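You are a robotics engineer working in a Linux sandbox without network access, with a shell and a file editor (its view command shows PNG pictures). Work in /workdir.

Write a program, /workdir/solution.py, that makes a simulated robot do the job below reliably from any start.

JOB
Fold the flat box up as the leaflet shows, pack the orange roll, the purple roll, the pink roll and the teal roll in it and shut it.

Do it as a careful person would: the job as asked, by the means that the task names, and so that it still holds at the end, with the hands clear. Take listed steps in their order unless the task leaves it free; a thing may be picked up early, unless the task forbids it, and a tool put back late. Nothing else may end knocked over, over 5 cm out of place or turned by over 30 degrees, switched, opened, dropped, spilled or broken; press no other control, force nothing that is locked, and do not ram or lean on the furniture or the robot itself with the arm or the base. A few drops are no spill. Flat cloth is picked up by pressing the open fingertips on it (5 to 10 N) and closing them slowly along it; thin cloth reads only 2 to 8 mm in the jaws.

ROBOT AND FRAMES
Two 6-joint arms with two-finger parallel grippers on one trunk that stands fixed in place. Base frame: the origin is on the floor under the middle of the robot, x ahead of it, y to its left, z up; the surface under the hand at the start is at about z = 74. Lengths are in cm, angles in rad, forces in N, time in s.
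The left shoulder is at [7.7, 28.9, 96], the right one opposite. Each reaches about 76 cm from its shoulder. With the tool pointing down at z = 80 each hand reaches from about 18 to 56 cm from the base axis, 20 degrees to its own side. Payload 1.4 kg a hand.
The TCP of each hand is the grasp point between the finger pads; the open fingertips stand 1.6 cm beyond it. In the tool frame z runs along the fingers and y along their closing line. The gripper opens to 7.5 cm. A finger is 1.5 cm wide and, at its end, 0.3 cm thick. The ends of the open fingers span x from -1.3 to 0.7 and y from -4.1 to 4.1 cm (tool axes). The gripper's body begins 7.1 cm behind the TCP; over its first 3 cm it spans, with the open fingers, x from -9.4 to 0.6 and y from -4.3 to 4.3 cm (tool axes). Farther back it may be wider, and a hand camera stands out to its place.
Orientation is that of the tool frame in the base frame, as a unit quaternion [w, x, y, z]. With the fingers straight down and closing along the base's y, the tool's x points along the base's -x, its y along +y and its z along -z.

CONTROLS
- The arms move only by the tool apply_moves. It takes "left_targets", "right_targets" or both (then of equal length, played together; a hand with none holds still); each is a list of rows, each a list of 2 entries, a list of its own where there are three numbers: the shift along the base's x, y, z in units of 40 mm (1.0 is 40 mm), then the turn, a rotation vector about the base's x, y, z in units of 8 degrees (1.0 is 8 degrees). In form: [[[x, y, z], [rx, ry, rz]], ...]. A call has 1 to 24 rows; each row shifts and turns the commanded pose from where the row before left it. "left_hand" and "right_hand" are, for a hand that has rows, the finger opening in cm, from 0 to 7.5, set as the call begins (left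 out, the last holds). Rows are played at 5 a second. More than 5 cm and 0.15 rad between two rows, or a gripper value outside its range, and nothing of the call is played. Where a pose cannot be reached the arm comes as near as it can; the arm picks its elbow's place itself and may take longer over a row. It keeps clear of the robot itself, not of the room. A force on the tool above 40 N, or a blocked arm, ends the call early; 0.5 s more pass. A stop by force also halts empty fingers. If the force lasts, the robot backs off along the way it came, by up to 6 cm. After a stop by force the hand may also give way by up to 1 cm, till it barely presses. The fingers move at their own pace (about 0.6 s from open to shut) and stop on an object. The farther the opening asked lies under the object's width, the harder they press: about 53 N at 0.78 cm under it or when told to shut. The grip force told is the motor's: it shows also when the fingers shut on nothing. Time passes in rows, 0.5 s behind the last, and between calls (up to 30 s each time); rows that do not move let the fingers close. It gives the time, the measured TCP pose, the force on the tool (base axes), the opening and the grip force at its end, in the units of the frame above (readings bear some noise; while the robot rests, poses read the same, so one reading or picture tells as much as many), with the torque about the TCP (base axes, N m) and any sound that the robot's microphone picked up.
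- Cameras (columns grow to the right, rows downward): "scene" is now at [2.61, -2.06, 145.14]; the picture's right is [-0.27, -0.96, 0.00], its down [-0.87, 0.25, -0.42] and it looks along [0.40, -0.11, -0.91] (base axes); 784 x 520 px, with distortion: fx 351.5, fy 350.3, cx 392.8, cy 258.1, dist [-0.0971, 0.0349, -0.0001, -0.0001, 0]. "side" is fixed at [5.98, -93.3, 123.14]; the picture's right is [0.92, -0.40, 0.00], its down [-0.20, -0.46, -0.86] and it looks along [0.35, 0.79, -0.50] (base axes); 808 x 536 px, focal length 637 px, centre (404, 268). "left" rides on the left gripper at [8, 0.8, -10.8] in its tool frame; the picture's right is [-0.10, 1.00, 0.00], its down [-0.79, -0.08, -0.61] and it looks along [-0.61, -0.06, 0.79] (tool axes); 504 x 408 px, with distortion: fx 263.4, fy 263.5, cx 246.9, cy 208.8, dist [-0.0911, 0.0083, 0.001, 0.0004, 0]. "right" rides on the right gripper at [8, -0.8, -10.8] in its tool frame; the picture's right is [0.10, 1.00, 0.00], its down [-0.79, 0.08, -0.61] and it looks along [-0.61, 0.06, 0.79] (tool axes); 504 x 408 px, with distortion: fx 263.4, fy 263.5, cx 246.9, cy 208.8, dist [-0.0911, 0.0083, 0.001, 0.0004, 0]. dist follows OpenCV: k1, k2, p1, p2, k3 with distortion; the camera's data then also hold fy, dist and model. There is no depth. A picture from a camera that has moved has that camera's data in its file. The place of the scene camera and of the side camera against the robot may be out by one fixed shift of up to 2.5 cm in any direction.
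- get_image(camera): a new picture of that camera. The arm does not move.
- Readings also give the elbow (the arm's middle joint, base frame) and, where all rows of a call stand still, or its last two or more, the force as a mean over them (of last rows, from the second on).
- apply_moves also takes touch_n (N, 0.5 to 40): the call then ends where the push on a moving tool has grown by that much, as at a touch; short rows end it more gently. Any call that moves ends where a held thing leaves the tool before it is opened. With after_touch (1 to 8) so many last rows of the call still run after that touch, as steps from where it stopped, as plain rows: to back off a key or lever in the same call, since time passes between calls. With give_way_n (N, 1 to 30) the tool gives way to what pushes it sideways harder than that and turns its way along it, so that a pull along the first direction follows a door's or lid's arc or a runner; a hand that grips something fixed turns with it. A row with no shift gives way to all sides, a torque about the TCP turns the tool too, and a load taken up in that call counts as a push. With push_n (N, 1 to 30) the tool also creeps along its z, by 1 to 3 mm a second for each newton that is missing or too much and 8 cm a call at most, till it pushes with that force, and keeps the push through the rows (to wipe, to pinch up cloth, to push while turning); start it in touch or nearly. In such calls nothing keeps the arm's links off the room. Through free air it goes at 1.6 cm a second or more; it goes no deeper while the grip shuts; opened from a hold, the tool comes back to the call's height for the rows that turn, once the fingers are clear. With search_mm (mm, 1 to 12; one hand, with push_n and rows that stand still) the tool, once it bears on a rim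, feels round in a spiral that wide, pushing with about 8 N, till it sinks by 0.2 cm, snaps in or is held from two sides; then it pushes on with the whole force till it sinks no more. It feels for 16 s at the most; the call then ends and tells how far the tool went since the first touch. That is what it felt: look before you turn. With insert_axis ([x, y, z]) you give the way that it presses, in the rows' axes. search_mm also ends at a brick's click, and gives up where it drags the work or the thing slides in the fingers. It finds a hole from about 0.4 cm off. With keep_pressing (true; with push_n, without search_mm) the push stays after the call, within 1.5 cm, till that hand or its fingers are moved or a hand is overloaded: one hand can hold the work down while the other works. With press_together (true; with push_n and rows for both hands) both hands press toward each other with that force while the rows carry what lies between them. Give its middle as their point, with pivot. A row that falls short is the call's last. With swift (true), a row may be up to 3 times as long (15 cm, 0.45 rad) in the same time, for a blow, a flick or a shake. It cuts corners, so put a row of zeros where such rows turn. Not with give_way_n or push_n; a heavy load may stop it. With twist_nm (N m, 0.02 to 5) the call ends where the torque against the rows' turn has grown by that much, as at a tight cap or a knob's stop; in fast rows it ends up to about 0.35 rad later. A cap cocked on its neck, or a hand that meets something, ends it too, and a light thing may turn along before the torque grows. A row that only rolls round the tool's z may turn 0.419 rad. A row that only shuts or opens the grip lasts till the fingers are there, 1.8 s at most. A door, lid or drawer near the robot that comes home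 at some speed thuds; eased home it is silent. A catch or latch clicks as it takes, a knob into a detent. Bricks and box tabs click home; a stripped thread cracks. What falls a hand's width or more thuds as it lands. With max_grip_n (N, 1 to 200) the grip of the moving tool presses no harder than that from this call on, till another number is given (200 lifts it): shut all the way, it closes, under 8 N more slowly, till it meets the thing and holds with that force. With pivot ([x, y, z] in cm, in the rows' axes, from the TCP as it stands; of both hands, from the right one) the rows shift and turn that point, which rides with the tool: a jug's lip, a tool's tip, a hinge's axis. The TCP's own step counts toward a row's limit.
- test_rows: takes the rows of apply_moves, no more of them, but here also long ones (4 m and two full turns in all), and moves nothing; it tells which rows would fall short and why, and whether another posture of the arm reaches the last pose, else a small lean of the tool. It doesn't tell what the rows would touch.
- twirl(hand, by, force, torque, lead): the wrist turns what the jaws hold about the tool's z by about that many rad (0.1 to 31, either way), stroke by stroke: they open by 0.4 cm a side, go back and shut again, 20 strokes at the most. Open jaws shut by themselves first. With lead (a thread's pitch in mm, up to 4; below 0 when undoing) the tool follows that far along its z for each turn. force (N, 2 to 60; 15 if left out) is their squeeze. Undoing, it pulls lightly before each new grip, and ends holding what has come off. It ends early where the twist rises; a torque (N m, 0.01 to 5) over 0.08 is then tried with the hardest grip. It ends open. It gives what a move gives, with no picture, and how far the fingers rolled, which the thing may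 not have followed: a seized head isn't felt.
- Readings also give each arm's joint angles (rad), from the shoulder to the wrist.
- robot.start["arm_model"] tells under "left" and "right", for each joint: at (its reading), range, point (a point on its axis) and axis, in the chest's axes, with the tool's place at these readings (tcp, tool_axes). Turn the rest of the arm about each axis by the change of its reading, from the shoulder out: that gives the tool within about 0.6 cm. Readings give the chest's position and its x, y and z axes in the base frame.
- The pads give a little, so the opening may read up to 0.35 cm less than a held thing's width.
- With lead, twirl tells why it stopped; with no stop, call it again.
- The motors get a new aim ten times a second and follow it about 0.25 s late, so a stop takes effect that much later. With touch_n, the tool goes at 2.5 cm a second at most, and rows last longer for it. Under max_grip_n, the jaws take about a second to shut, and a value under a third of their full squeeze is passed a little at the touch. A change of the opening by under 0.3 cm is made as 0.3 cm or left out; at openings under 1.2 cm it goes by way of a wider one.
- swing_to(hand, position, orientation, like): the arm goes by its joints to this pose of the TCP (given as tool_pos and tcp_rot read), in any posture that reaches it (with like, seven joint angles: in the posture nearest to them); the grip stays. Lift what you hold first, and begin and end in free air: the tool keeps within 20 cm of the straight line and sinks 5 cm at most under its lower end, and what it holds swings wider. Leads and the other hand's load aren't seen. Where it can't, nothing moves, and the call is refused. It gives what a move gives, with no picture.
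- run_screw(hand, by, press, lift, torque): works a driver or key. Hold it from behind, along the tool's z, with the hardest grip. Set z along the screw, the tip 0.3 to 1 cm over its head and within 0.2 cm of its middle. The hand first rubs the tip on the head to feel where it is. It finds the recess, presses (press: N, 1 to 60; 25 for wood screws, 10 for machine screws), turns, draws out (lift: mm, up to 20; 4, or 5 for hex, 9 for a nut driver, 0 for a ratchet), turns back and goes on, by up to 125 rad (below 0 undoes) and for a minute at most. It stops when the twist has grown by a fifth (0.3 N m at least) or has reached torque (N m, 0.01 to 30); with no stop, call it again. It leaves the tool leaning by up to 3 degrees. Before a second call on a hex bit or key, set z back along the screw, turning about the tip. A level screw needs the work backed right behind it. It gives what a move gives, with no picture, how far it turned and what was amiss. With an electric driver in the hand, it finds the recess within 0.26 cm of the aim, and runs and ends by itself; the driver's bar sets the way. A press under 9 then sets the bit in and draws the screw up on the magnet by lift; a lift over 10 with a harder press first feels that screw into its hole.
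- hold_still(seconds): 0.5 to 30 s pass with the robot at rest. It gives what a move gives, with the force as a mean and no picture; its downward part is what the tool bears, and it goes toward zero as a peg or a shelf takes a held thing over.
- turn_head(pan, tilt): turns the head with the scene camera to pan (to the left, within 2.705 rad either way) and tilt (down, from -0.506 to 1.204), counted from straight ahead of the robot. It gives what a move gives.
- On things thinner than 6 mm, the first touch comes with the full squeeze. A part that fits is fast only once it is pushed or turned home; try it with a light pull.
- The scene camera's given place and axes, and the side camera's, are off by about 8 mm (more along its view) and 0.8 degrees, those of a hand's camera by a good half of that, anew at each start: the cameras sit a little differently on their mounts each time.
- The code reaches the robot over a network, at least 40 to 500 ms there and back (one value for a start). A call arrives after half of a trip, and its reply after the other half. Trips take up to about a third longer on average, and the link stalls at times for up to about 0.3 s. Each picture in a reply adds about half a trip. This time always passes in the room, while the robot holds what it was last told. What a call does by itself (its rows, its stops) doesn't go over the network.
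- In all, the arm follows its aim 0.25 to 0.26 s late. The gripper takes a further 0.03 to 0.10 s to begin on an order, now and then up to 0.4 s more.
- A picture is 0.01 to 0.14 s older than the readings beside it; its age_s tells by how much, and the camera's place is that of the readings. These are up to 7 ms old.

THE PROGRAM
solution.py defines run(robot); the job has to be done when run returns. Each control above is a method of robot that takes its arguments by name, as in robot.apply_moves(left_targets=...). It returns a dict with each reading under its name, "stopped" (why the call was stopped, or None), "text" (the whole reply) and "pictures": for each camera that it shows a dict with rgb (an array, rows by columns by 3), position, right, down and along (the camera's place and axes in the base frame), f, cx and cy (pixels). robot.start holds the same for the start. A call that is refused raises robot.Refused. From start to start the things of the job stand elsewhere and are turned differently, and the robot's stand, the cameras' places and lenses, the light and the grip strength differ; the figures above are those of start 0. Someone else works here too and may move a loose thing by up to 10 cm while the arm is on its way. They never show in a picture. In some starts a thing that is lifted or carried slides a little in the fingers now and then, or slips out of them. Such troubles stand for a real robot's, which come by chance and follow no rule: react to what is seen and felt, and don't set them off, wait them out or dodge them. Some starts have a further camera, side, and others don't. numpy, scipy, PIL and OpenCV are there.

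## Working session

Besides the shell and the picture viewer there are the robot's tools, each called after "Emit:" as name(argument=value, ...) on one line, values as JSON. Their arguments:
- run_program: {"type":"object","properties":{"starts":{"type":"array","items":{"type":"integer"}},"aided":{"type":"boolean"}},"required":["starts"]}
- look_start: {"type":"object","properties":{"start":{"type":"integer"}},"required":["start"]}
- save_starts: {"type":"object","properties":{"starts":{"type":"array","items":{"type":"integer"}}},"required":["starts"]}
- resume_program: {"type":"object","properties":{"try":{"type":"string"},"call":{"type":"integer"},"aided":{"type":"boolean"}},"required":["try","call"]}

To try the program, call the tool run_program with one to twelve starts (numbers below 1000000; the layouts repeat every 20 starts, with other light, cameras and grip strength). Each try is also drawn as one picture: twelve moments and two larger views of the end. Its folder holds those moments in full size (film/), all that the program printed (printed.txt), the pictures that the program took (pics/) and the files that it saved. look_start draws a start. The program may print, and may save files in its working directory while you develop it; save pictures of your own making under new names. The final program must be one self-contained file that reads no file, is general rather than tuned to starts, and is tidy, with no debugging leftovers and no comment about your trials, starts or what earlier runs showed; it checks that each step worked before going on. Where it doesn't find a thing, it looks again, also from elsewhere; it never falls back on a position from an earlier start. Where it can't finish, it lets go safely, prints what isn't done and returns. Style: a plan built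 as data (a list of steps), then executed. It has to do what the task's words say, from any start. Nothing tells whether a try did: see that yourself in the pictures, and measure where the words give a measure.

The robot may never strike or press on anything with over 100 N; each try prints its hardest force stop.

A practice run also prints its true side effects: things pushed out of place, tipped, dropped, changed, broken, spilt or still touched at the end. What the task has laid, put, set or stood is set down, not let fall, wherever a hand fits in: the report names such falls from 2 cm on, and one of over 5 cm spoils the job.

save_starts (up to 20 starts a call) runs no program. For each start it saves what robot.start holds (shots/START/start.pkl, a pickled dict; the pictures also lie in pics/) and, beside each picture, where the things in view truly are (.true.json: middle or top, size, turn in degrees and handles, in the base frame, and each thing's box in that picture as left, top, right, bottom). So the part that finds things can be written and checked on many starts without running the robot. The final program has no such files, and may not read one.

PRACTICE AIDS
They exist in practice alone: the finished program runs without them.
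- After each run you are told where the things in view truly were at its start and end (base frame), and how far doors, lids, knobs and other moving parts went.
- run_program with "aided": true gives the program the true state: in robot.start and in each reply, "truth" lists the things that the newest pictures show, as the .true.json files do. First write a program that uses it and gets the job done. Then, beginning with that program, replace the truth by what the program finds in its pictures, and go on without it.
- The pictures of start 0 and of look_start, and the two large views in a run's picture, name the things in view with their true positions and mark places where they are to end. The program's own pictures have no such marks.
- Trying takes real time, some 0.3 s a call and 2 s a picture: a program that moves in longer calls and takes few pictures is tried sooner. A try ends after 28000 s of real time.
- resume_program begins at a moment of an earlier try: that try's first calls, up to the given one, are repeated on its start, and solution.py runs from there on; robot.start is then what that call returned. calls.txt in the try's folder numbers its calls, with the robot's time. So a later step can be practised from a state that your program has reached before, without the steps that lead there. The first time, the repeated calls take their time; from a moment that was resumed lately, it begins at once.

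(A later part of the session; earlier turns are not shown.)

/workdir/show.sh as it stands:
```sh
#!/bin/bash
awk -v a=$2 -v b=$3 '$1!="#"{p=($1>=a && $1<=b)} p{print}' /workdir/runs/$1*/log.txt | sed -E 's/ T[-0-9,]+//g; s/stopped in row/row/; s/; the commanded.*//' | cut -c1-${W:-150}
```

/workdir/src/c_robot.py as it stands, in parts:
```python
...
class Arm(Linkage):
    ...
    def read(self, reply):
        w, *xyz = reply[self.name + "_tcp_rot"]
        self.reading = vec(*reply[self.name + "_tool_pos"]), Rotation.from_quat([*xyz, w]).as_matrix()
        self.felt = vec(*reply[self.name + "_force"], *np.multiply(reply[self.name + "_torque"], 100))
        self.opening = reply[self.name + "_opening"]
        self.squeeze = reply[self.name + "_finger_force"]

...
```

```bash
cd /workdir && awk '$1!="#"{p=($1>=648 && $1<=668)||($1>=754 && $1<=790)} p{print}' runs/113_start55/log.txt | cut -c1-150 | sed -E 's/ +/ /g'
```

```text
649 roll_front:1663 L7 e-0.2,0.7,0.1 r1,0,0 F-5,4,3 T10,7,-2 o7.4g0 | 
650 settle:842 L2 e0.4,0.3,0.2 r0,0,1 F-6,4,5 T14,7,1 o7.4g0 | 
651 settle:842 L2 e0.4,0.1,0.2 r0,-1,1 F-5,4,5 T19,3,5 o7.4g0 | 
652 settle:842 L2 e0.5,0.1,0.2 r0,-1,0 F-3,4,4 T15,2,1 o7.4g0 | 
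653 settle:842 L2 e0.5,0.1,0.2 r0,-1,1 F0,3,5 T20,1,-2 o7.4g0 | 
# [ 47. 3. -49. 7.4 -4. 20. ] 0.56 0 0
654 go:1675 L5 e0.0,-0.4,-0.1 r0,-1,-1 F4,2,-4 T11,6,1 o7.5g2 | fw42
# [ 66. 3. -54. 7.4 -5. 20. ] 0.71 0 0
655 go:1675 L3 e0.0,0.2,-0.7 r2,0,0 F0,5,0 T30,2,6 o7.5g2 | fw44
# [ 85. 2.9 -58. 7.4 -5.5 20. ] 1 0 0
656 go:1675 L3 e-0.1,0.6,-1.5 r3,1,1 F1,7,0 T35,4,6 o7.5g3 | fw43
# [ 85. 2.9 -58. 7.4 -5.5 20. ] 1 0.6 -1.5
657 go:1675 L2 e-0.3,0.5,-1.4 r2,1,1 F1,6,-2 T32,-4,4 o7.5g4 | B37.3,-21.8,-17.0
# [ 85. 2.9 -58. 7.4 -5.5 20. ] 1 1.1 -3.0
658 go:1675 L2 e-0.6,0.4,-1.5 r2,1,0 F0,7,-4 T37,2,6 o7.5g4 d7/0.25/0.15 | fw47 B37.2,-21.9,-16.0
# [ 85. 2.9 -58. 7.4 -5.5 20. ] 1 1.5 -4.5
659 go:1675 L2 e-0.8,0.3,-1.5 r2,2,0 F-1,9,-4 T37,4,9 o7.5g5 d8/0.28/0.18 | fw50
# [ 88. 2.7 -66. 6.6 -4. 14. ] 1 1.5 -6.0
660 go:1675 L3 e-0.7,-3.0,5.1 r-6,-8,-6 F0,0,1 T9,0,4 o6.6g0 | fs84 ffe87 nfe90 fw75 wt61 iw7 B36.9,-22.2,-15.0
# [ 88. 2.7 -66. 6.6 -4. 14. ] 1 1.5 -3.5
661 go:1675 L2 e-1.3,-3.4,5.5 r-7,-8,-8 F-1,1,2 T6,-7,-1 o6.6g0 | ffe82 nfe89 fw45
# [ 88. 2.7 -66. 6.6 -4. 14. ] 1 1.5 -1.0
662 go:1675 L2 e-1.3,-3.3,4.7 r-6,-7,-7 F1,0,4 T9,-9,-10 o6.6g0 | fw33 wt75 iw9
# [ 88. 2.7 -66. 6.6 -4. 14. ] 1 1.5 1.5
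663 go:1675 L2 e-1.1,-3.0,3.7 r-5,-6,-6 F2,0,5 T9,-10,-16 o6.5g0 | fw19 wt89 iw12
# FAILED the front wall does not rise
# 663 failed fw19/50 wt89/50 iw12/40 B37,-22,-15 d1.1,0.7,5.5
664 clear_hands:2260 L5 e-0.5,-2.0,3.0 r-4,-4,-4 F0,-2,7 T24,12,5 o7.3g0 | fw-0 wt96 iw14
665 clear_hands:2263 L4 e0.5,-0.4,0.4 r0,-3,0 F4,-2,-2 T3,3,-7 o7.4g0 | fw1 wt49 iw6 B36.8,-22.2,-14.0
666 rise:864 L5 e-0.2,-0.3,-0.3 r0,-1,-1 F3,-2,-1 T3,-6,4 o7.4g0 | fw15
667 let_go:1435 R5 e-0.1,-0.5,0.2 r-1,0,-1 F0,1,2 T-5,6,2 o0.0g18 | 
668 rise:864 R5 e0.6,-0.5,-0.1 r-1,-1,-1 F-1,0,-3 T-4,-4,-3 o0.0g18 | 
755 roll_front:1663 L8 e-0.2,0.6,0.2 r1,0,0 F-4,4,4 T12,4,-2 o7.5g0 | 
756 settle:842 L2 e0.2,0.1,0.2 r0,0,0 F-6,4,5 T18,2,3 o7.5g0 | 
757 settle:842 L2 e0.4,0.0,0.3 r0,-1,0 F-1,3,5 T17,5,7 o7.5g0 | 
758 settle:842 L2 e0.5,0.1,0.3 r0,-1,0 F-1,4,7 T32,5,9 o7.5g0 | 
759 settle:842 L2 e0.4,0.1,0.2 r0,-1,0 F-2,4,5 T28,0,9 o7.5g0 | 
# [ 47. 3. -49. 7.4 -4. 20. ] 0.0 0 0
760 go:1675 L5 e-0.3,-0.2,-0.7 r0,0,-1 F3,-1,-2 T6,3,-3 o7.5g0 | 
# [ 66. 3. -54. 7.4 -5. 20. ] 0.37 0 0
761 go:1675 L3 e-0.6,-0.2,-0.7 r1,0,-2 F0,1,0 T11,-1,3 o7.5g1 | fw56
# [ 85. 2.9 -58. 7.4 -5.5 20. ] 1 0 0
762 go:1675 L3 e-0.5,0.0,-0.5 r1,0,-1 F0,7,2 T40,2,5 o7.5g2 | ffe96 nfe93 fw91 wt54
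# [ 88. 2.7 -66. 6.6 -4. 14. ] 1 0 0.0
763 go:1675 L3 e-0.7,0.1,-1.3 r2,1,-1 F0,4,1 T25,4,4 o6.6g1 | ffe88 nfe89 fw80 wt57
# [ 88. 2.7 -66. 6.6 -4. 14. ] 1 0 -1.5
764 go:1675 L2 e-0.6,0.1,-1.2 r1,1,-1 F1,4,0 T23,5,5 o6.6g2 | 
# [ 88. 2.7 -66. 6.6 -4. 14. ] 1 0 -3.0
765 go:1675 L2 e-0.7,0.1,-1.3 r1,1,-1 F0,5,-2 T24,6,4 o6.6g3 | ffe86 fw74
# [ 88. 2.7 -66. 6.6 -4. 14. ] 1 0 -4.5
766 go:1675 L2 e-0.7,0.2,-1.3 r1,1,-1 F0,4,-3 T24,5,5 o6.7g3 | fw72
# [ 89. 2.7 -66. 5.8 -4. 14. ] 1 0 -6.0
# STOP 767 stopped in row 2 (left hand): the held thing left the tool; the commanded pose is now the measured one
767 go:1675 L2 e-0.7,0.2,-1.2 r2,1,-1 F-1,0,0 T-1,-13,-6 o5.7g3 d7/0.26/0.20 | ffe82 fw57 wt76 iw11 B36.9,-23.0,-15.0,0.2
768 recover:819 R3 e0.0,-0.2,-0.1 r0,0,1 F-1,-3,11 T4,11,9 o0.0g11 | B36.9,-23.0,-15.0
769 recover:819 R3 e-0.1,-0.1,0.0 r0,0,0 F-3,-4,22 T10,8,9 o0.0g12 | 
770 go:1675 L2 e-1.0,0.3,-1.7 r2,3,0 F-2,3,-6 T9,2,-12 o5.7g5 d11/0.32/0.19 | fw58 wt74 iw10
# STOP 771 stopped in row 1 (left hand): the arm was blocked (hand on something outside); the commanded pose is now the m
771 go:1675 L1 e-0.7,0.3,-1.2 r2,2,0 F0,1,-1 T-1,-12,-4 o5.7g3 d11/0.33/0.20 | 
772 recover:819 R3 e0.4,-0.2,0.0 r0,-1,0 F3,-4,12 T0,9,4 o0.0g12 | wt76
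773 recover:819 R3 e0.2,-0.1,0.0 r0,-1,0 F1,-4,19 T10,18,-2 o0.0g11 | 
# [ 89. 2.7 -66. 5.8 -4. 14. ] 1 0.4 -7.5
774 go:1675 L2 e-0.9,0.3,-1.6 r2,3,0 F-3,3,-6 T15,0,-2 o5.7g4 d13/0.38/0.22 | wt74
# STOP 775 stopped in row 2 (left hand): the arm was blocked (hand on something outside); the commanded pose is now the m
775 go:1675 L2 e-0.6,0.3,-1.2 r2,2,0 F0,1,0 T-1,-14,-8 o5.7g4 d13/0.39/0.23 | B36.9,-23.0,-16.0
776 recover:819 R3 e-0.1,-0.2,-0.1 r0,0,0 F-2,-4,12 T4,1,4 o0.0g11 | fw57
777 recover:819 R3 e0.0,-0.2,0.0 r0,0,0 F-1,-5,22 T12,6,6 o0.0g11 | wt75
# [ 89. 2.7 -66. 5.8 -4. 14. ] 1 0.7 -8.0
778 go:1675 L2 e-0.5,0.4,-1.3 r1,2,0 F0,3,-3 T13,-2,-2 o5.7g4 d14/0.40/0.24 | 
# STOP 779 stopped in row 2 (left hand): the arm was blocked (hand on something outside); the commanded pose is now the m
779 go:1675 L2 e-0.6,0.4,-1.3 r2,2,0 F-1,1,-1 T0,-7,-8 o5.7g4 d14/0.41/0.25 | wt74
780 recover:819 R3 e0.4,-0.2,-0.1 r0,-1,0 F3,-4,10 T3,12,-3 o0.0g11 | 
781 recover:819 R3 e0.3,-0.1,0.0 r0,-1,0 F2,-5,21 T10,21,4 o0.0g12 | 
# [ 89. 2.7 -66. 5.8 -4. 14. ] 1 1.2 -8.0
782 go:1675 L2 e-0.6,0.4,-1.3 r1,3,0 F0,2,-4 T10,1,0 o5.7g3 d13/0.41/0.24 | 
# STOP 783 stopped in row 2 (left hand): the arm was blocked (hand on something outside); the commanded pose is now the m
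783 go:1675 L2 e-0.5,0.4,-1.3 r2,2,0 F0,2,-2 T-1,-9,-7 o5.7g4 d14/0.41/0.25 | 
784 recover:819 R3 e0.1,-0.2,-0.1 r0,0,0 F0,-4,12 T4,8,1 o0.0g11 | 
785 recover:819 R3 e0.0,-0.2,-0.1 r0,0,0 F-1,-5,23 T8,9,-1 o0.0g12 | 
# [ 90. 2.7 -66. 5. -4. 14. ] 1 1.5 -8.0
# STOP 786 stopped in row 2 (left hand): the held thing left the tool; the commanded pose is now the measured one
786 go:1675 L2 e-0.6,0.6,-1.4 r2,3,0 F0,1,-2 T4,-20,-7 o5.0g5 d11/0.39/0.26 | fw44 wt89 iw12
787 recover:819 R3 e0.2,-0.2,-0.1 r0,0,0 F1,-4,10 T7,9,1 o0.0g12 | 
788 recover:819 R3 e0.5,-0.2,0.0 r0,-1,0 F4,-6,24 T3,14,-1 o0.0g11 | 
789 go:1675 L2 e-0.8,0.5,-1.6 r2,3,0 F-3,4,-4 T20,9,0 o5.0g6 d12/0.41/0.26 | 
# STOP 790 stopped in row 2 (left hand): the arm was blocked; the commanded pose is now the measured one
790 go:1675 L2 e-0.6,0.5,-1.3 r2,3,0 F-1,1,-2 T4,-14,-9 o5.0g5 d13/0.41/0.26 | 
```

```bash
cd /workdir && cat > fr2.py <<'EOF'
import sys,re
for run in sys.argv[1:]:
    L=open(f'runs/{run}/log.txt').read().split('\n'); A={'fw':0,'wt':0,'iw':0}; rows=[]; on=False
    for l in L:
        if not l.startswith('#'):
            for k,v in re.findall(r' (fw|wt|iw|ffe|nfe)(-?\d+)',l.split('|')[-1]): A[k]=int(v)
        m=re.match(r'# roll left (\S+) (\S+) (\S+)',l)
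        if m: style=m[2]
        m=re.match(r'# \d+ front.* d(\S+)',l)
        if m: head=f"{style} fw{A['fw']} d{m[1]}"; rows=[]; on=True
        if on and (' roll_front:' in l or ' settle:' in l):
            e=re.search(r' e([-\d.]+),([-\d.]+),([-\d.]+) r\S+ F(\S+) T(\S+)',l); rows.append(f"({e[2]},{e[3]}) F{e[4]} T{e[5].split(',')[0]} fw{A['fw']}")
        if on and ' go:' in l: on=False; pre=rows[-1]+f' n{len(rows)}'
        if 'FAILED' in l and rows and not on: print(run[:3]+'/'+run[9:],head,pre,'=>',l[9:40]); rows=[]
        if ' rolled ' in l and rows: print(run[:3]+'/'+run[9:],head,pre,'=>',f"fw{A['fw']} iw{A['iw']}"); rows=[]
EOF
python3 fr2.py $(ls runs | grep -E '^11[23]_')
```

```text
112/22 -10 fw19 d0.9,0.0,-0.4 (0.1,0.0) F-3,1,1 T-2 fw19 n1 => fw90 iw99
112/23 -20 fw20 d0.5,0.2,-0.1 (0.0,0.0) F0,0,-1 T-1 fw20 n2 => fw89 iw99
112/24 -10 fw19 d0.4,0.0,-0.6 (0.0,-0.1) F-4,2,2 T-7 fw19 n4 => fw89 iw99
112/27 -20 fw21 d0.4,0.0,0.0 (-0.1,0.0) F0,1,-1 T-3 fw21 n2 => fw90 iw98
112/28 -30 fw23 d1.3,0.9,0.9 (0.0,0.1) F-4,2,1 T1 fw23 n2 => fw90 iw105
112/30 -20 fw18 d-0.2,-0.9,-1.5 (0.2,0.1) F-3,2,2 T5 fw18 n1 => fw90 iw99
112/31 -30 fw20 d0.7,1.0,1.8 (0.1,0.1) F-4,3,3 T8 fw20 n2 => fw90 iw100
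112/32 -30 fw28 d0.2,0.7,-2.9 (0.2,0.0) F-2,2,2 T4 fw28 n1 => fw89 iw99
112/33 -30 fw19 d-0.2,-0.2,0.3 (-0.1,0.1) F4,-1,-2 T3 fw19 n5 => fw90 iw98
112/34 -30 fw27 d1.1,-0.7,-0.2 (0.1,0.1) F-2,1,2 T3 fw27 n1 => the fingers missed the inner wa
112/34 -20 fw43 d0.8,1.1,0.2 (0.0,-0.1) F-4,1,1 T0 fw43 n1 => fw90 iw103
112/35 -30 fw28 d-0.7,0.8,1.9 (-0.2,0.1) F2,-1,-2 T1 fw28 n5 => fw90 iw100
112/39 -20 fw18 d0.8,0.0,0.8 (-0.1,0.0) F-1,0,-3 T5 fw18 n5 => fw90 iw99
113/40 -30 fw19 d-0.2,-1.0,-0.2 (0.1,-0.1) F-2,2,3 T5 fw19 n2 => fw90 iw105
113/41 -20 fw24 d0.5,1.0,1.1 (0.0,-0.1) F-3,1,2 T1 fw24 n1 => fw89 iw99
113/43 -10 fw17 d0.5,-0.3,-0.3 (0.1,0.0) F-3,2,1 T2 fw17 n1 => fw89 iw100
113/45 -30 fw36 d-0.6,-0.2,-0.6 (0.1,-0.1) F-2,2,2 T3 fw36 n1 => fw90 iw100
113/46 -20 fw18 d0.7,-0.1,0.0 (0.0,0.1) F-1,1,1 T-3 fw18 n3 => fw90 iw99
113/48 -30 fw20 d1.3,0.6,1.1 (0.2,0.0) F-5,0,2 T-1 fw20 n2 => fw89 iw100
113/49 -20 fw21 d-0.2,0.7,0.9 (0.0,-0.1) F-3,3,2 T1 fw21 n1 => fw90 iw99
113/52 -20 fw20 d0.8,-0.2,-0.1 (0.2,0.0) F-2,1,2 T1 fw20 n1 => the front wall does not rise
113/52 -20 fw45 d0.7,0.0,-0.3 (0.1,-0.1) F-3,2,2 T3 fw45 n1 => fw90 iw100
113/55 -30 fw18 d1.7,1.1,3.5 (0.1,0.2) F0,3,5 T20 fw18 n5 => the front wall does not rise
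113/55 -30 fw15 d1.5,1.4,3.6 (-0.1,0.4) F4,-1,-1 T10 fw18 n5 => the front wall does not rise
113/55 -30 fw45 d1.8,3.1,3.3 (0.1,0.3) F-5,6,7 T29 fw45 n5 => the front wall does not rise
113/55 -30 fw45 d1.6,1.1,2.9 (0.1,0.2) F-2,4,5 T28 fw45 n5 => the front wall does not rise
113/55 -30 fw37 d1.6,1.0,2.8 (-0.1,0.2) F-5,4,4 T12 fw37 n5 => the front wall does not rise
113/55 -30 fw39 d1.6,1.0,3.3 (-0.1,0.4) F1,1,4 T11 fw39 n5 => fw89 iw99
113/56 -20 fw18 d0.8,-0.4,0.6 (-0.1,0.0) F-4,1,1 T-5 fw18 n5 => fw52 iw45
113/56 -30 fw52 d1.6,2.0,1.4 (-0.2,0.1) F0,0,-2 T-2 fw52 n5 => the front wall does not rise
113/56 -30 fw53 d1.1,0.3,0.2 (-0.1,0.0) F0,0,1 T1 fw53 n3 => fw90 iw99
113/57 -10 fw20 d-0.3,0.3,1.4 (0.0,0.0) F-3,2,2 T-3 fw20 n1 => fw89 iw99
113/58 -20 fw18 d-0.8,-0.7,-1.8 (0.1,0.1) F-3,2,2 T3 fw18 n1 => fw89 iw99
```

```bash
cd /workdir && cat src/a_geom.py
```

```text
import contextlib
import copy
import itertools

import cv2
import numpy as np
from scipy.spatial.transform import Rotation

# ---------------------------------------------------------------- geometry
# Lengths are in cm. Hinge angles and leans are in degrees, joint angles in radians.

TABLE = 74.0
X, Y, UP = np.eye(3)
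HANDS = ("left", "right")


class Failed(Exception):
    """A step did not work."""


def vec(*values):
    return np.array(values, float)


def unit(v):
    return v / (np.linalg.norm(v, axis=-1, keepdims=True) + 1e-12)


def sin(degrees):
    return np.sin(np.radians(degrees))


def cos(degrees):
    return np.cos(np.radians(degrees))


def turn(axis, degrees):
    return cv2.Rodrigues(np.asarray(axis, float) * np.radians(degrees))[0]


def rotation_vector(R):
    return Rotation.from_matrix(R).as_rotvec()


def about(k, radians):
    """Rotations about base axis k, for an array of angles."""
    i, j = (k + 1) % 3, (k + 2) % 3
    R = np.zeros(np.shape(radians) + (3, 3))
    R[..., k, k] = 1
    R[..., i, i] = R[..., j, j] = np.cos(radians)
    R[..., j, i] = np.sin(radians)
    R[..., i, j] = -R[..., j, i]
    return R


def between(a, b, t):
    """The pose a share t of the way from pose a to pose b."""
    return a[0] + (b[0] - a[0]) * t, cv2.Rodrigues(rotation_vector(b[1] @ a[1].T) * t)[0] @ a[1]


# ---------------------------------------------------------------- the arms' shape

SHOULDER, UPPER_ARM, FOREARM, WRIST = vec(2, 0, 0), vec(0, 0, 26.4), vec(24.5, 0, 6), vec(7.4, 0, 0)
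WRIST_TO_TCP = vec(4.4, 0, 16.63)
TOOL_AT_ZERO = np.array([[0, 0, 1.0], [0, 1, 0], [-1, 0, 0]])
LOWEST = vec(-2.58, -1.536, -1.536, -1.536, -1.536, -2.059)
HIGHEST = vec(2.58, 2.059, 1.483, 1.536, 1.536, 2.059)
STRETCHED = vec(0, 0, .52, 0, 0, 0)     # plans keep this far from the lowest angles, where the elbow is straight
TIP = 1.8
WIDE = 7.4

# Balls (x, y, z, radius; tool axes) that cover a finger, counted from its pad, and the rest of the hand.
FINGER_BALLS = np.array([(x, y, z, r) for xs, y, z, r in (
    ((0,), .2, 1.0, .8), ((-.3, -1.6), .3, -.3, 1.0), ((-.4, -2.1, -3.5), .5, -2.0, 1.25),
    ((-.6, -3, -5.2), .9, -3.9, 1.5), ((-.7, -3.2, -5.7, -8), 1.2, -5.9, 1.7)) for x in xs])
HAND_BALLS = np.array([(x, y, -8.3, 2.4) for x in (-1.4, -4.4, -7.4) for y in (-2.4, 2.4)]
                      + [(-4.4, 0, z, 3.3) for z in (-10.5, -13.5, -16.5)]
                      + [(1, 0, -12.3, 1.5), (3.5, 0, -12.3, 1.5), (6, 0, -12.3, 1.5), (8.6, 0, -12.1, 2.4)])
LINK_RADII = vec(4.2, 4.2, 4.2, 4.2, 4.2, 4.2, 4.2, 4.2, 4.6, 5.4, 4.4)
UPPER_BALLS = slice(2 * len(FINGER_BALLS), 2 * len(FINGER_BALLS) + 4)


class Linkage:
    """Kinematics of one arm. Joints are counted from the pose with the upper arm up and the hand ahead."""

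    def __init__(self, base):
        self.base = base

    def frames(self, q):
        """Joint places, joint axes and the tool's pose."""
        yaw = about(2, q[..., 0])
        upper, fore, pitch = (yaw @ about(1, q[..., 1:n].sum(-1)) for n in (2, 3, 4))
        R = pitch @ about(2, q[..., 4]) @ about(0, q[..., 5]) @ TOOL_AT_ZERO
        shoulder = self.base + yaw @ SHOULDER
        elbow = shoulder + upper @ UPPER_ARM
        bend = elbow + fore @ FOREARM
        wrist = bend + pitch @ WRIST
        places = np.stack([self.base + 0 * wrist, shoulder, elbow, bend, wrist, wrist], -2)
        axes = np.stack([yaw[..., 2], yaw[..., 1], yaw[..., 1], yaw[..., 1], pitch[..., 2], R[..., 2]], -2)
        return places, axes, wrist + R @ WRIST_TO_TCP, R

    def pose(self, q):
        return self.frames(q)[2:]

    def jacobian(self, q, point=None):
        places, axes, p, _ = self.frames(q)
        return np.vstack([np.cross(axes, (p if point is None else point) - places).T, axes.T])

    def joints(self, p, R):
        """The joints for a pose; beyond its length the arm is stretched toward it."""
        w = p - R @ WRIST_TO_TCP - self.base
        yaw = np.arctan2(w[..., 1], w[..., 0])
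        M = about(2, -yaw) @ R @ TOOL_AT_ZERO.T
        pitch = np.arctan2(-M[..., 2, 0], M[..., 0, 0])
        out = np.hypot(w[..., 0], w[..., 1]) - SHOULDER[0] - WRIST[0] * np.cos(pitch)
        up = w[..., 2] + WRIST[0] * np.sin(pitch)
        a, b = UPPER_ARM[2], np.linalg.norm(FOREARM)
        c = (out ** 2 + up ** 2 - a * a - b * b) / (2 * a * b)
        bend = np.arccos(np.clip(c, -1, .99))
        shoulder = np.arctan2(out, up) - np.arctan2(b * np.sin(bend), a + b * np.cos(bend))
        elbow = bend - np.arctan2(FOREARM[0], FOREARM[2])
        return np.stack([yaw, shoulder, elbow, pitch - shoulder - elbow,
                         np.arcsin(np.clip(M[..., 1, 0], -1, 1)), np.arctan2(-M[..., 1, 2], M[..., 1, 1])], -1)

    def balls(self, q, opening):
        """Centres and radii of balls that cover the arm: the fingers first, the camera last."""
        places, axes, p, R = self.frames(q)
        shoulder, elbow, bend, wrist = (places[..., k, :] for k in (1, 2, 3, 4))
        crook = elbow + about(2, q[..., 0]) @ about(1, q[..., 1] + q[..., 2]) @ vec(3, 0, 5.5)
        links = [shoulder + (elbow - shoulder) * t for t in (0, .25, .5, .75, 1)]
        links += [crook + (bend - crook) * t for t in (0, .25, .5, .75, 1)] + [wrist + 6.8 * axes[..., 4, :]]
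        finger = FINGER_BALLS + [0, opening / 2, 0, 0]
        hand = np.vstack([finger, finger * [1, -1, 1, 1], HAND_BALLS])
        on_hand = p[..., None, :] + hand[:, :3] @ np.swapaxes(R, -1, -2)
        n = 2 * len(finger)
        centres = np.concatenate([on_hand[..., :n, :], np.stack(links, -2), on_hand[..., n:, :]], -2)
        return centres, np.r_[hand[:n, 3], LINK_RADII, hand[n:, 3]]


# ---------------------------------------------------------------- the box's shape
# Box axes: the origin is in the middle of the base, on the table; y points to the front wall,
# x to the side that is called far.

HALF = 0.15


def mirrored(outline):
    return [(-x, y) for x, y in outline[::-1]]


SIDE = [(8.15, -8.3), (12.07, -8.3), (12.07, 8.3), (8.15, 8.3)]
FRONT_EAR = [(8.38, 8.3), (11.9, 8.3), (11.9, 11.45), (10.95, 13.3), (8.38, 13.3)]
BACK_EAR = [(8.38, -12.9), (10.95, -12.9), (11.9, -11.1), (11.9, -8.3), (8.38, -8.3)]
WING = [(7.7, -28.25), (10.8, -27.05), (10.8, -16.5), (10.3, -15.4), (9.4, -14.3), (8.5, -13.6), (7.7, -13.25)]
SLOTS = [[(x, 7.85), (x + 3.6, 7.85), (x + 3.6, 8.2), (x, 8.2)] for x in (-6.3, 2.7)]

# Each panel on the flat blank: its parent, the middle of its crease, the way it points from there,
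# its outline (counter-clockwise) and which sides of that outline are cut edges.
PANELS = {
    "base": (None, None, None, [(-8.15, -8.66), (8.15, -8.66), (8.15, 8.67), (-8.15, 8.67)], ()),
    "far side": ("base", (8.15, 0), X, SIDE, (1,)),
    "near side": ("base", (-8.15, 0), -X, mirrored(SIDE), (1,)),
    "far front ear": ("far side", (10.15, 8.3), Y, FRONT_EAR, (1, 2, 3, 4)),
    "near front ear": ("near side", (-10.15, 8.3), Y, mirrored(FRONT_EAR), (0, 1, 2, 4)),
    "far back ear": ("far side", (10.15, -8.3), -Y, BACK_EAR, (0, 1, 2, 4)),
    "near back ear": ("near side", (-10.15, -8.3), -Y, mirrored(BACK_EAR), (1, 2, 3, 4)),
    "front wall": ("base", (0, 8.67), Y, [(-8.2, 8.67), (8.2, 8.67), (8.2, 12.56), (-8.2, 12.56)], (1, 3)),
    "wall top": ("front wall", (0, 12.56), Y, [(-7.85, 12.56), (7.85, 12.56), (7.85, 13.24), (-7.85, 13.24)], (1, 3)),
    "inner wall": ("wall top", (0, 13.24), Y, [(-7.85, 13.24), (7.85, 13.24), (7.55, 16.95), (-7.55, 16.95)], (1, 2, 3)),
    "back wall": ("base", (0, -8.66), -Y, [(-8.15, -12.58), (8.15, -12.58), (8.15, -8.66), (-8.15, -8.66)], (1, 3)),
    "lid": ("back wall", (0, -12.58), -Y, [(-7.7, -28.85), (7.7, -28.85), (7.7, -12.58), (-7.7, -12.58)], ()),
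    "far wing": ("lid", (7.7, -21.5), X, WING, (0, 1, 2, 3, 4, 5)),
    "near wing": ("lid", (-7.7, -21.5), -X, mirrored(WING), (0, 1, 2, 3, 4, 5)),
    "flap": ("lid", (0, -28.85), -Y, [(-6.05, -31.95), (6.05, -31.95), (7.2, -28.85), (-7.2, -28.85)], (0, 1, 3)),
}
NAMES = list(PANELS)


def family(name):
    """A panel and all that hang on it."""
    return [name] + [n for child in NAMES if PANELS[child][0] == name for n in family(child)]


def panel_planes():
    """Each panel as the planes (normal, offset) round it, its two faces first, and which of them are cut."""
    planes, cut = np.zeros((len(NAMES), 9, 4)), np.zeros((len(NAMES), 9), bool)
    planes[:] = (0, 0, 1, HALF)
    planes[:, 1] = (0, 0, -1, HALF)
    for k, name in enumerate(NAMES):
        outline = np.array(PANELS[name][3])
        along = unit(np.roll(outline, -1, 0) - outline)
        normal = np.c_[along[:, 1], -along[:, 0]]
        planes[k, 2:2 + len(outline)] = np.c_[normal, np.zeros(len(outline)), (normal * outline).sum(1)]
        cut[k, [2 + i for i in PANELS[name][4]]] = True
    return planes, cut


def edge_points(step=0.4):
    """Points on both rims of all edges but the tabs', with their tangents and their panels' numbers."""
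    edges = [(k, PANELS[n][3], i) for k, n in enumerate(NAMES) for i in range(len(PANELS[n][3]))]
    edges += [(0, slot[::-1], i) for slot in SLOTS for i in (0, 2)]
    points, tangents, owners = [], [], []
    for k, outline, i in edges:
        a, b = vec(*outline[i], 0), vec(*outline[(i + 1) % len(outline)], 0)
        length = np.linalg.norm(b - a)
        count = max(1, int((length - .4) / step))
        for t in (np.arange(count) + .5) / count * (length - .4) + .2:
            point = a + unit(b - a) * t
            for z in () if point[1] > 16.9 and 2.6 < abs(point[0]) < 6.4 else (HALF, -HALF):
                points.append(point + UP * z)
                tangents.append(unit(b - a))
                owners.append(k)
    return np.array(points), np.array(tangents), np.array(owners)


def outline_points(corners):
    corners = np.pad(corners, ((0, 0), (0, 1)))
    return np.linspace(corners, np.roll(corners, -1, 0), 4, endpoint=False, axis=1).reshape(-1, 3)


OUTLINES = {name: outline_points(PANELS[name][3]) for name in NAMES}
PLANES, CUT = panel_planes()
EDGE_POINTS, EDGE_TANGENTS, EDGE_OWNERS = edge_points()


class Box:
    """Where the box lies (x, y, heading) and how far each crease is folded."""

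    def __init__(self, place, angles=None):
        self.place = np.array(place, float)
        self.angles = dict(angles or {name: 0.0 for name in NAMES[1:]})
        self.R = turn(UP, self.place[2])
        self.origin = vec(*self.place[:2], TABLE)
        frames = {"base": (self.R, self.origin + UP * HALF)}
        for name in NAMES[1:]:
            parent, crease, way = PANELS[name][:3]
            R, shift = frames[parent]
            Q, crease = turn(np.cross(way, UP), self.angles[name]), vec(*crease, 0)
            frames[name] = R @ Q, shift + R @ (crease - Q @ crease)
        self.turns, self.shifts = (np.array([frames[n][i] for n in NAMES]) for i in (0, 1))

    def folded(self, changes):
        return Box(self.place, {**self.angles, **changes})

    def at(self, point):
        """A point in box axes, in the base frame."""
        return self.origin + np.asarray(point, float) @ self.R.T

    def local(self, place):
        """A place on the table, in box axes."""
        return (place[:2] - self.place[:2]) @ self.R[:2, :2]

    def on(self, name, point):
        """A point of a panel, given as on the flat blank, in the base frame."""
        k = NAMES.index(name)
        return self.shifts[k] + np.asarray(point, float) @ self.turns[k].T

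    def crease(self, name):
        """The middle and the axis of a panel's crease."""
        _, middle, way = PANELS[name][:3]
        return self.on(name, vec(*middle, 0)), self.turns[NAMES.index(name)] @ np.cross(way, UP)

    def planes(self):
        normals = PLANES[..., :3] @ self.turns.transpose(0, 2, 1)
        return normals, PLANES[..., 3] + (normals * self.shifts[:, None]).sum(-1)

    def distances(self, points):
        """About how far points are from each panel."""
        normals, offsets = self.planes()
        out = (points @ normals.reshape(-1, 3).T).reshape(points.shape[:-1] + offsets.shape) - offsets
        return np.hypot(np.maximum(out[..., :2].max(-1), 0), np.maximum(out[..., 2:].max(-1), 0))

    def cast(self, eye, rays):
        """What rays meet (0 nothing, 1 a cut edge, 2 a face of the card) and how far away."""
        normals, offsets = self.planes()
        slope = (rays @ normals.reshape(-1, 3).T).reshape((-1,) + offsets.shape) + 1e-12
        t = (offsets - normals @ eye) / slope
        entry = np.where(slope < 0, t, -np.inf)
        depth = entry.max(-1)
        depth[(depth > np.where(slope > 0, t, np.inf).min(-1)) | (depth < 0)] = np.inf
        rows, first = np.arange(len(rays)), depth.argmin(1)
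        depth, plane = depth[rows, first], entry[rows, first].argmax(1)
        kind = np.where(np.isinf(depth), 0, np.where(CUT[first, plane], 1, 2))
        spot = (eye + rays * np.where(kind > 0, depth, 0)[:, None] - self.origin) @ self.R
        for slot in SLOTS:
            kind[(first == 0) & ((spot[:, :2] > slot[0]) & (spot[:, :2] < slot[2])).all(1)] = 1
        return kind, depth
```

```bash
cd /workdir && cat lifts.py; python3 lifts.py $(ls runs | grep -E '^11[23]_') | cut -c1-260
```

```text
import sys,re
for run in sys.argv[1:]:
    step=None; best={}
    for l in open(f'runs/{run}/log.txt'):
        m=re.match(r'# == (\d+)',l)
        if m: step=int(m[1])
        m=re.search(r' B[-\d.]+,[-\d.]+,[-\d.]+,([\d.]+)',l)
        if m and float(m[1])>1.2:
            best[step]=max(best.get(step,(0,)),(float(m[1]),l.split()[0],l.split()[1]))
    print(run,best)
112_start22 {5: (1.3, '477', 'steer:1322'), 10: (3.4, '912', 'rise:856')}
112_start23 {}
112_start24 {10: (3.4, '605', 'rise:856')}
112_start27 {}
112_start28 {13: (3.0, '1224', 'land:852')}
112_start30 {10: (3.3, '738', 'rise:856')}
112_start31 {}
112_start32 {10: (3.4, '689', 'rise:856'), 20: (2.7, '1440', 'go:2045')}
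112_start33 {}
112_start34 {}
112_start35 {}
112_start39 {}
113_start40 {20: (4.9, '1539', 'rise:864')}
113_start41 {11: (4.7, '685', 'rise:864')}
113_start43 {}
113_start45 {}
113_start46 {10: (3.3, '535', 'rise:864')}
113_start48 {}
113_start49 {20: (4.4, '1197', 'travel:929')}
113_start52 {10: (3.4, '580', 'rise:864')}
113_start55 {12: (1.6, '1046', 'steer:1330'), 20: (3.5, '1535', 'rise:864')}
113_start56 {}
113_start57 {13: (1.9, '980', 'steer:1330'), 20: (5.3, '1302', 'rise:864')}
113_start58 {20: (3.9, '1151', 'rise:864')}
```

```bash
cd /workdir && W=130 ./show.sh 113_start46 526 541; echo; W=130 ./show.sh 113_start41 676 692; echo; W=130 ./show.sh 112_start28 1219 1229
```

```text
526 bend:1602 L4 e0.4,0.1,-0.9 r1,-2,0 F-1,5,2 o0.2g56 | wt52 iw18
# [ 7. 67. 11.] [-4. -8.]
527 bend:1602 L4 e0.5,0.2,-1.2 r1,-1,-1 F1,5,4 o0.2g56 | fw2 wt65 iw19
# [ 8. 76. 11.] [ -4. -10.]
528 bend:1602 L4 e0.4,0.3,-1.5 r1,-1,-1 F0,6,6 o0.2g56 d6/0.17/0.10 | fw-0 wt77
# [ 8. 86. 10.] [-4.  -9.9]
529 bend:1602 L4 e0.4,0.3,-1.4 r1,0,-1 F-1,7,7 o0.2g55 d6/0.15/0.13 | wt89 iw18
# [ 9. 96. 10.] [-4.  -8.9]
530 bend:1602 L4 e0.5,0.4,-1.4 r1,0,-1 F0,8,8 o0.2g56 | wt100 iw15
# [ 9. 96. 10.] [-4.  -7.9]
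531 bend:1602 L3 e0.4,0.4,-1.4 r1,0,-1 F-1,9,6 o0.2g56 | 
# [ 9. 96. 10.] [-4.  -8.2]
532 bend:1602 L3 e0.4,0.5,-1.4 r1,0,-1 F-1,10,6 o0.2g56 |  B36.7,-20.4,-18.0
# [12. 60.  3.] [0 0]
533 bend:1602 L10 e0.3,0.6,-0.2 r2,-1,0 F4,0,-2 o0.2g56 | fw3 wt65 iw9
534 let_go:1435 R5 e-0.2,0.0,-0.1 r-1,-1,1 F2,-2,-2 o0.0g28 | 
535 rise:864 R5 e-0.2,0.0,-0.4 r-1,-1,1 F0,0,-3 o0.0g28 | wt76 iw11 bw-8 B36.4,-20.5,-18.0,3.3
# brace right [ 0.1 -0.   0.3] [ 0.1  0.5 -0.9]
536 travel:929 R11 e0.2,0.0,0.1 r0,0,0 F1,0,-2 o0.0g28 | fw1 wt66 iw9 bw-0 B36.5,-20.3,-17.0,0.2
537 land:846 R10 e-0.1,-0.1,0.1 r0,0,0 F1,-1,1 o0.0g28 | 
538 land:852 R2 e0.0,-0.1,0.2 r0,0,0 F0,0,3 o0.0g28 | 
539 land:852 R2 e-0.1,-0.1,0.1 r0,0,0 F0,-1,1 o0.0g28 | 
540 land:852 R2 e0.0,-0.1,0.3 r0,0,0 F-1,-1,3 o0.0g29 | fw2 wt64
541 land:852 R2 e0.0,-0.1,0.5 r0,0,0 F-1,-2,6 o0.0g28 | fw4 wt64

676 go:1675 L6 e0.2,-0.3,0.3 r0,0,0 F2,-4,-2 o0.9g25 | nfe90 wt70 iw110
# [90.   1.5  0.   1.  -1.   8. ] 1 0 4
677 go:1675 L3 e0.1,-0.3,0.3 r-1,-1,0 F3,-4,2 o0.9g24 | 
# [90.    1.5   4.    1.13 -1.   28.  ] 1 0 4
678 go:1675 L3 e-0.3,-0.2,0.2 r-1,1,0 F-3,5,7 o0.9g26 | wt72 iw108
# [90.    1.5   8.    1.27 -1.   48.  ] 1 0 4
679 go:1675 L3 e-0.4,-0.2,0.2 r-1,1,0 F-3,6,6 o1.0g22 | fw91 wt76 iw104
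# [90.   1.5 12.   1.4 -1.  68. ] 1 0 4
# HEARD 680 click, click
680 go:1675 L3 e-0.4,-0.2,0.2 r-1,2,1 F-3,7,6 o1.2g24 | wt80 iw101
681 roll_front:1727 L4 e-0.3,-0.1,-0.3 r0,0,0 F-1,1,5 o3.0g0 | fw89 iw99
682 roll_front:1728 L3 e-0.1,0.0,-0.2 r0,0,0 F-1,1,4 o3.0g0 | 
683 rise:864 L6 e0.1,-0.4,0.0 r-1,0,1 F0,1,-2 o3.0g0 | 
684 let_go:1435 R5 e0.3,-0.1,-0.2 r-1,-1,0 F1,1,0 o0.0g24 | 
685 rise:864 R5 e0.1,-0.1,-0.2 r-1,0,0 F-1,0,-2 o0.0g25 | bw-1 B33.4,-20.6,-9.0,4.7
686 travel:929 R16 e0.1,-0.3,-0.1 r-2,-1,0 F0,0,-2 o7.4g0 | bw-0 B31.6,-20.9,-4.0
687 travel:929 L24 e5.2,-3.7,0.1 r-1,2,-3 F2,0,3 o7.4g0 d6/0.06/0.20 | 
688 travel:929 L6 e0.1,-0.1,0.4 r0,-1,0 F1,-1,2 o7.4g0 | 
689 find_things:2285 | 
# look scene 264/339 -0.3,-0.4,-0.1 0.0,0.1,0.7 [1244, 1236, 1111, 1107, 1157, 1149, 1099, 1091, 1020, 1012, 1241, 1235, 1148, 110
# 690 rolled fs88/89 ns88/89 ffe90/89 fw89/89 wt79/89 iw99/89 B32,-21,-4 d0.5,0.5,1.8
691 travel:929 R24 e6.7,-16.0,6.0 r6,-11,-50 F-2,-1,0 o7.4g0 d19/0.92/0.59 | 
692 travel:929 R15 e0.0,-0.4,-0.2 r0,-1,0 F-2,-3,0 o7.4g0 | 
# look right 82/83 -0.1,0.2,-0.1 -0.1,0.0,-0.7 [577]

1219 settle:842 R2 e1.0,-0.3,0.5 r-1,-2,0 F-1,0,-3 o2.7g0 | 
1220 settle:842 R2 e1.0,-0.4,0.5 r-1,-2,0 F0,-1,-4 o2.7g0 | 
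1221 settle:842 R2 e1.0,-0.4,0.5 r-1,-2,0 F-1,-1,-3 o2.7g0 | 
1222 land:846 R4 e0.9,-0.5,0.6 r-1,-2,0 F-3,-1,2 o2.7g0 | nwg19 B42.5,-15.2,8.0,1.2
1223 land:852 R2 e1.2,-0.6,0.8 r-1,-3,0 F-2,0,4 o2.7g0 |  B42.3,-15.1,9.0,1.8
1224 land:852 R2 e1.2,-0.6,0.7 r-1,-3,0 F-1,-1,5 o2.7g0 |  B41.9,-15.1,9.0,3.0
1225 land:852 R2 e1.1,-0.6,0.9 r-2,-3,0 F-3,0,10 o2.7g0 | nwg23 B42.1,-14.9,10.0
1226 take_edge:1306 R5 e1.3,-0.7,0.7 r-2,-3,0 F1,-2,0 o0.2g56 | lid-1 nwg60 B42.5,-15.5,7.0
1227 take_edge:1306 R4 e0.1,-0.5,0.0 r-1,-1,0 F0,0,-1 o0.2g56 | nwg62 flap1 B41.7,-15.3,7.0,0.2
1228 take_edge:1306 R4 e-0.6,-0.3,-0.4 r-1,1,0 F0,-1,0 o0.2g56 | bw-1 lid-2 nwg64
1229 steer:1322 R4 e0.7,-0.1,0.2 r-1,-3,0 F-2,-1,1 o0.2g56 | nwg75 B43.1,-14.9,7.0,0.8
```

```bash
cd /workdir && cat src/d_fold.py src/i_slide.py
```

```text
# ---------------------------------------------------------------- placing a hand

def tool(line, roll=0, lean=0, flip=1):
    """Fingers down and closing along the level way line. roll lifts the finger on that side,
    lean swings the fingers to the left of line, and flip = -1 puts the camera on the other side."""
    y = line * flip
    return turn(np.cross(line, UP), roll) @ turn(line, lean) @ np.c_[np.cross(UP, y), y, -UP]


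def placed(point, R, tip=(0, 0, TIP)):
    """The pose that brings a point of the tool to a point in the room."""
    return point - R @ np.asarray(tip, float), R


def lifted(pose, by):
    return pose[0] + UP * by, pose[1]


def carried(pose, before, after, name):
    """Where a pose gets to that rides on a panel."""
    k = NAMES.index(name)
    Q = after.turns[k] @ before.turns[k].T
    return after.shifts[k] + (pose[0] - before.shifts[k]) @ Q.T, Q @ pose[1]


def joints_of(arm, poses):
    return arm.joints(np.array([p for p, _ in poses]), np.array([R for _, R in poses]))


def merit(robot, arm, poses, opening=WIDE, **options):
    """How well the arm takes all these poses: negative if one is out of reach or not clear."""
    q = joints_of(arm, poses)
    margin = arm.margin(q).min()
    if margin < 0 or np.abs(np.diff(q[:, 5])).max(initial=0) > 2.5:
        return margin - 9
    return min(margin * 10 - .4, robot.clearance(arm, q, opening, **{"touching": NAMES, **options}).min())


def best_of(options, rate):
    """The highest rating, and the option that has it. Plans are rated so that 1 is good and 0 is impossible."""
    return max(((rate(option), option) for option in options), key=lambda pair: pair[0], default=(0, None))


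# ---------------------------------------------------------------- sliding the box to where the arms can work on it

PLACES = np.array([(x, y, angle) for x in np.arange(30, 44, 1.5) for y in range(-32, -5, 2) for angle in range(-45, 21, 5)])
PRESSED = {"left": (("inner wall", 15), ("front wall", 10.6), ("base", 4), ("base", 0)),
           "right": (("flap", -30.3), ("lid", -26), ("lid", -19))}


def table_room(robot, box):
    """How far the card stays from the tray and the leaflet."""
    owners = EDGE_OWNERS[::6]
    points = np.einsum("nij,nj->ni", box.turns[owners], EDGE_POINTS[::6]) + box.shifts[owners]
    low = points[points[:, 2] < TRAY_TOP + 2]
    rolls = [place for place in robot.rolls.values() if np.abs(robot.box.local(place)).max() > 8]
    gaps = [np.linalg.norm(low[:, :2] - place, axis=1).min() - TRAY_REACH for place in robot.tray + rolls]
    return min(gaps + [leaflet_distance(points, *robot.leaflet).min() - 2])


def stages_to(box, place, count):
    return [Box(box.place + (place - box.place) * share, box.angles) for share in np.linspace(0, 1, count + 1)]


def apart(a, b):
    """How far apart two places are, with 3 degrees for a cm."""
    return np.linalg.norm((np.asarray(a) - b) * [1, 1, 1 / 3], axis=-1)


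def lies_flat(box, name, y):
    return box.on(name, (0, y, 0))[2] < TABLE + HALF + .2


def sliding_holds(robot, place, both):
    """Where the hands press the card to slide it; None if they cannot."""
    box, later, holds, partner = robot.box, stages_to(robot.box, place, 2)[1:], {}, False
    alone = [[(x, 8.3, WALL_TOP) if robot.packed else (x, y) for x in (0, -3, 3)] for y in (0, -4)]
    for name in ("right", "left"):
        arm = robot.arms[name]
        rows = [[(x, y) for x in (0, -4, 4)] for panel, y in PRESSED[name] if lies_flat(box, panel, y)] if both else alone
        poses = (brace_pose(robot, arm, row, partner, 6, later) for row in rows)
        pose = next((pose for pose in poses if pose is not None), None)
        if pose is not None:
            holds[name] = pose
            partner = joints_of(arm, [carried(pose, box, each, "base") for each in later[:1]])
        if len(holds) == 1 + both:
            return holds
    return None


def slide(robot, place):
    """Press the card with the fingertips and slide it: with both hands where it has to turn."""
    let_go(robot)
    holds = abs(place[2] - robot.box.place[2]) > 4 and sliding_holds(robot, place, True)
    if not holds:
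        place = vec(*place[:2], robot.box.place[2])
        holds = sliding_holds(robot, place, False)
    if not holds:
        raise Failed("no way to slide the box")
    note("slide", robot.box.place.round(1), place, {n: ((p + TIP * R[:, 2] - robot.box.origin) @ robot.box.R).round(0) for n, (p, R) in holds.items()})
    arms, before = [robot.arms[name] for name in holds], robot.box
    robot.make_way(arms[0], [lifted(carried(holds[arms[0].name], before, box, "base"), 3) for box in stages_to(before, place, 2)])
    for arm in arms:
        robot.travel(arm, lifted(holds[arm.name], 5), 0)
    robot.look(arms[0].name)
    boxes = stages_to(robot.box, place, 1 + int(apart(place, before.place) / .45))
    paths, loads = {}, {}
    for arm in arms:
        pose = carried(holds[arm.name], before, robot.box, "base")
        pose = lifted(pose, robot.land(arm, pose, 1))
        poses = [carried(pose, robot.box, box, "base") for box in boxes]
        paths[arm.name] = joints_of(arm, poses)
        loads[arm.name] = wrench(2 * unit(poses[-1][0] - pose[0]) - 6 * UP, TIP * pose[1][:, 2])
        robot.move(arm, pose, load=wrench(-6 * UP, TIP * pose[1][:, 2]), wait=2)
    robot.play(paths, loads=loads, wait=3)
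    robot.box = boxes[-1]
    robot.play({arm.name: [arm.goal] for arm in arms}, wait=3)
    for arm in arms:
        robot.rise(arm, 8)
    robot.look(arms[0].name, slid=2)


def suitability(robot, place, needs, floor=0):
    """The lowest rating among plans with the box at a place. Each need gives the creases' angles, a planner and its arguments."""
    trial, lowest = copy.copy(robot), 1
    if place[0] < NEAREST:
        return 0
    trial.bracing = None
    for angles, planner, *arguments in needs:
        trial.box = Box(place, {**robot.box.angles, **angles})
        lowest = min(lowest, planner(trial, *arguments)[0])
        if lowest <= floor:
            break
    return lowest


def best_place(robot, needs, wished, floor):
    """The free place that suits these needs best, if one is better than floor. The search spreads from a wished place."""
    box, places = robot.box, PLACES.copy()
    if not lies_flat(box, "lid", -26):
        places[:, 2] = box.place[2]
    tried, best, cramped = np.array([box.place]), (floor, None), min(table_room(robot, box), 0) - .3
    for place in places[np.argsort(apart(places, wished) + .3 * apart(places, box.place))]:
        spacing = 1.4 + len(tried) / 25
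        if apart(tried, place).min() < spacing or table_room(robot, Box(place, box.angles)) < 0:
            continue
        if min(table_room(robot, each) for each in stages_to(box, place, 5)[1:-1]) < cramped:
            continue
        tried = np.vstack([tried, place])
        best = max(best, (suitability(robot, place, needs, best[0]), place), key=lambda pair: pair[0])
        if best[0] >= 1.1 - len(tried) / 100 - .1 or len(tried) > 70:
            break
    return best


def make_room(robot, needs, wished=None, enough=.85):
    """Slide the box to where the coming moves go well, unless they do where it is."""
    rating = suitability(robot, robot.box.place, needs)
    if rating >= enough:
        return
    best, place = best_place(robot, needs, robot.box.place if wished is None else wished, max(rating, 0) * 1.2)
    note("room", [need[1].__name__ for need in needs], round(rating, 2), round(best, 2), place)
    for _ in range(3 if place is not None else 0):
        slide(robot, place)
        if apart(robot.box.place, place) < 1.2 or suitability(robot, robot.box.place, needs) >= .8 * best:
            break


def planned(robot, planner, *arguments):
    """The plan for a move; where there is hardly one, the box is slid first."""
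    rating, plan = planner(robot, *arguments)
    if rating < .15 or robot.box.place[0] < NEAREST:
        make_room(robot, [({}, planner, *arguments)])
        rating, plan = planner(robot, *arguments)
    if rating <= 0:
        raise Failed("the arms cannot reach the box as they need to")
    return plan
```

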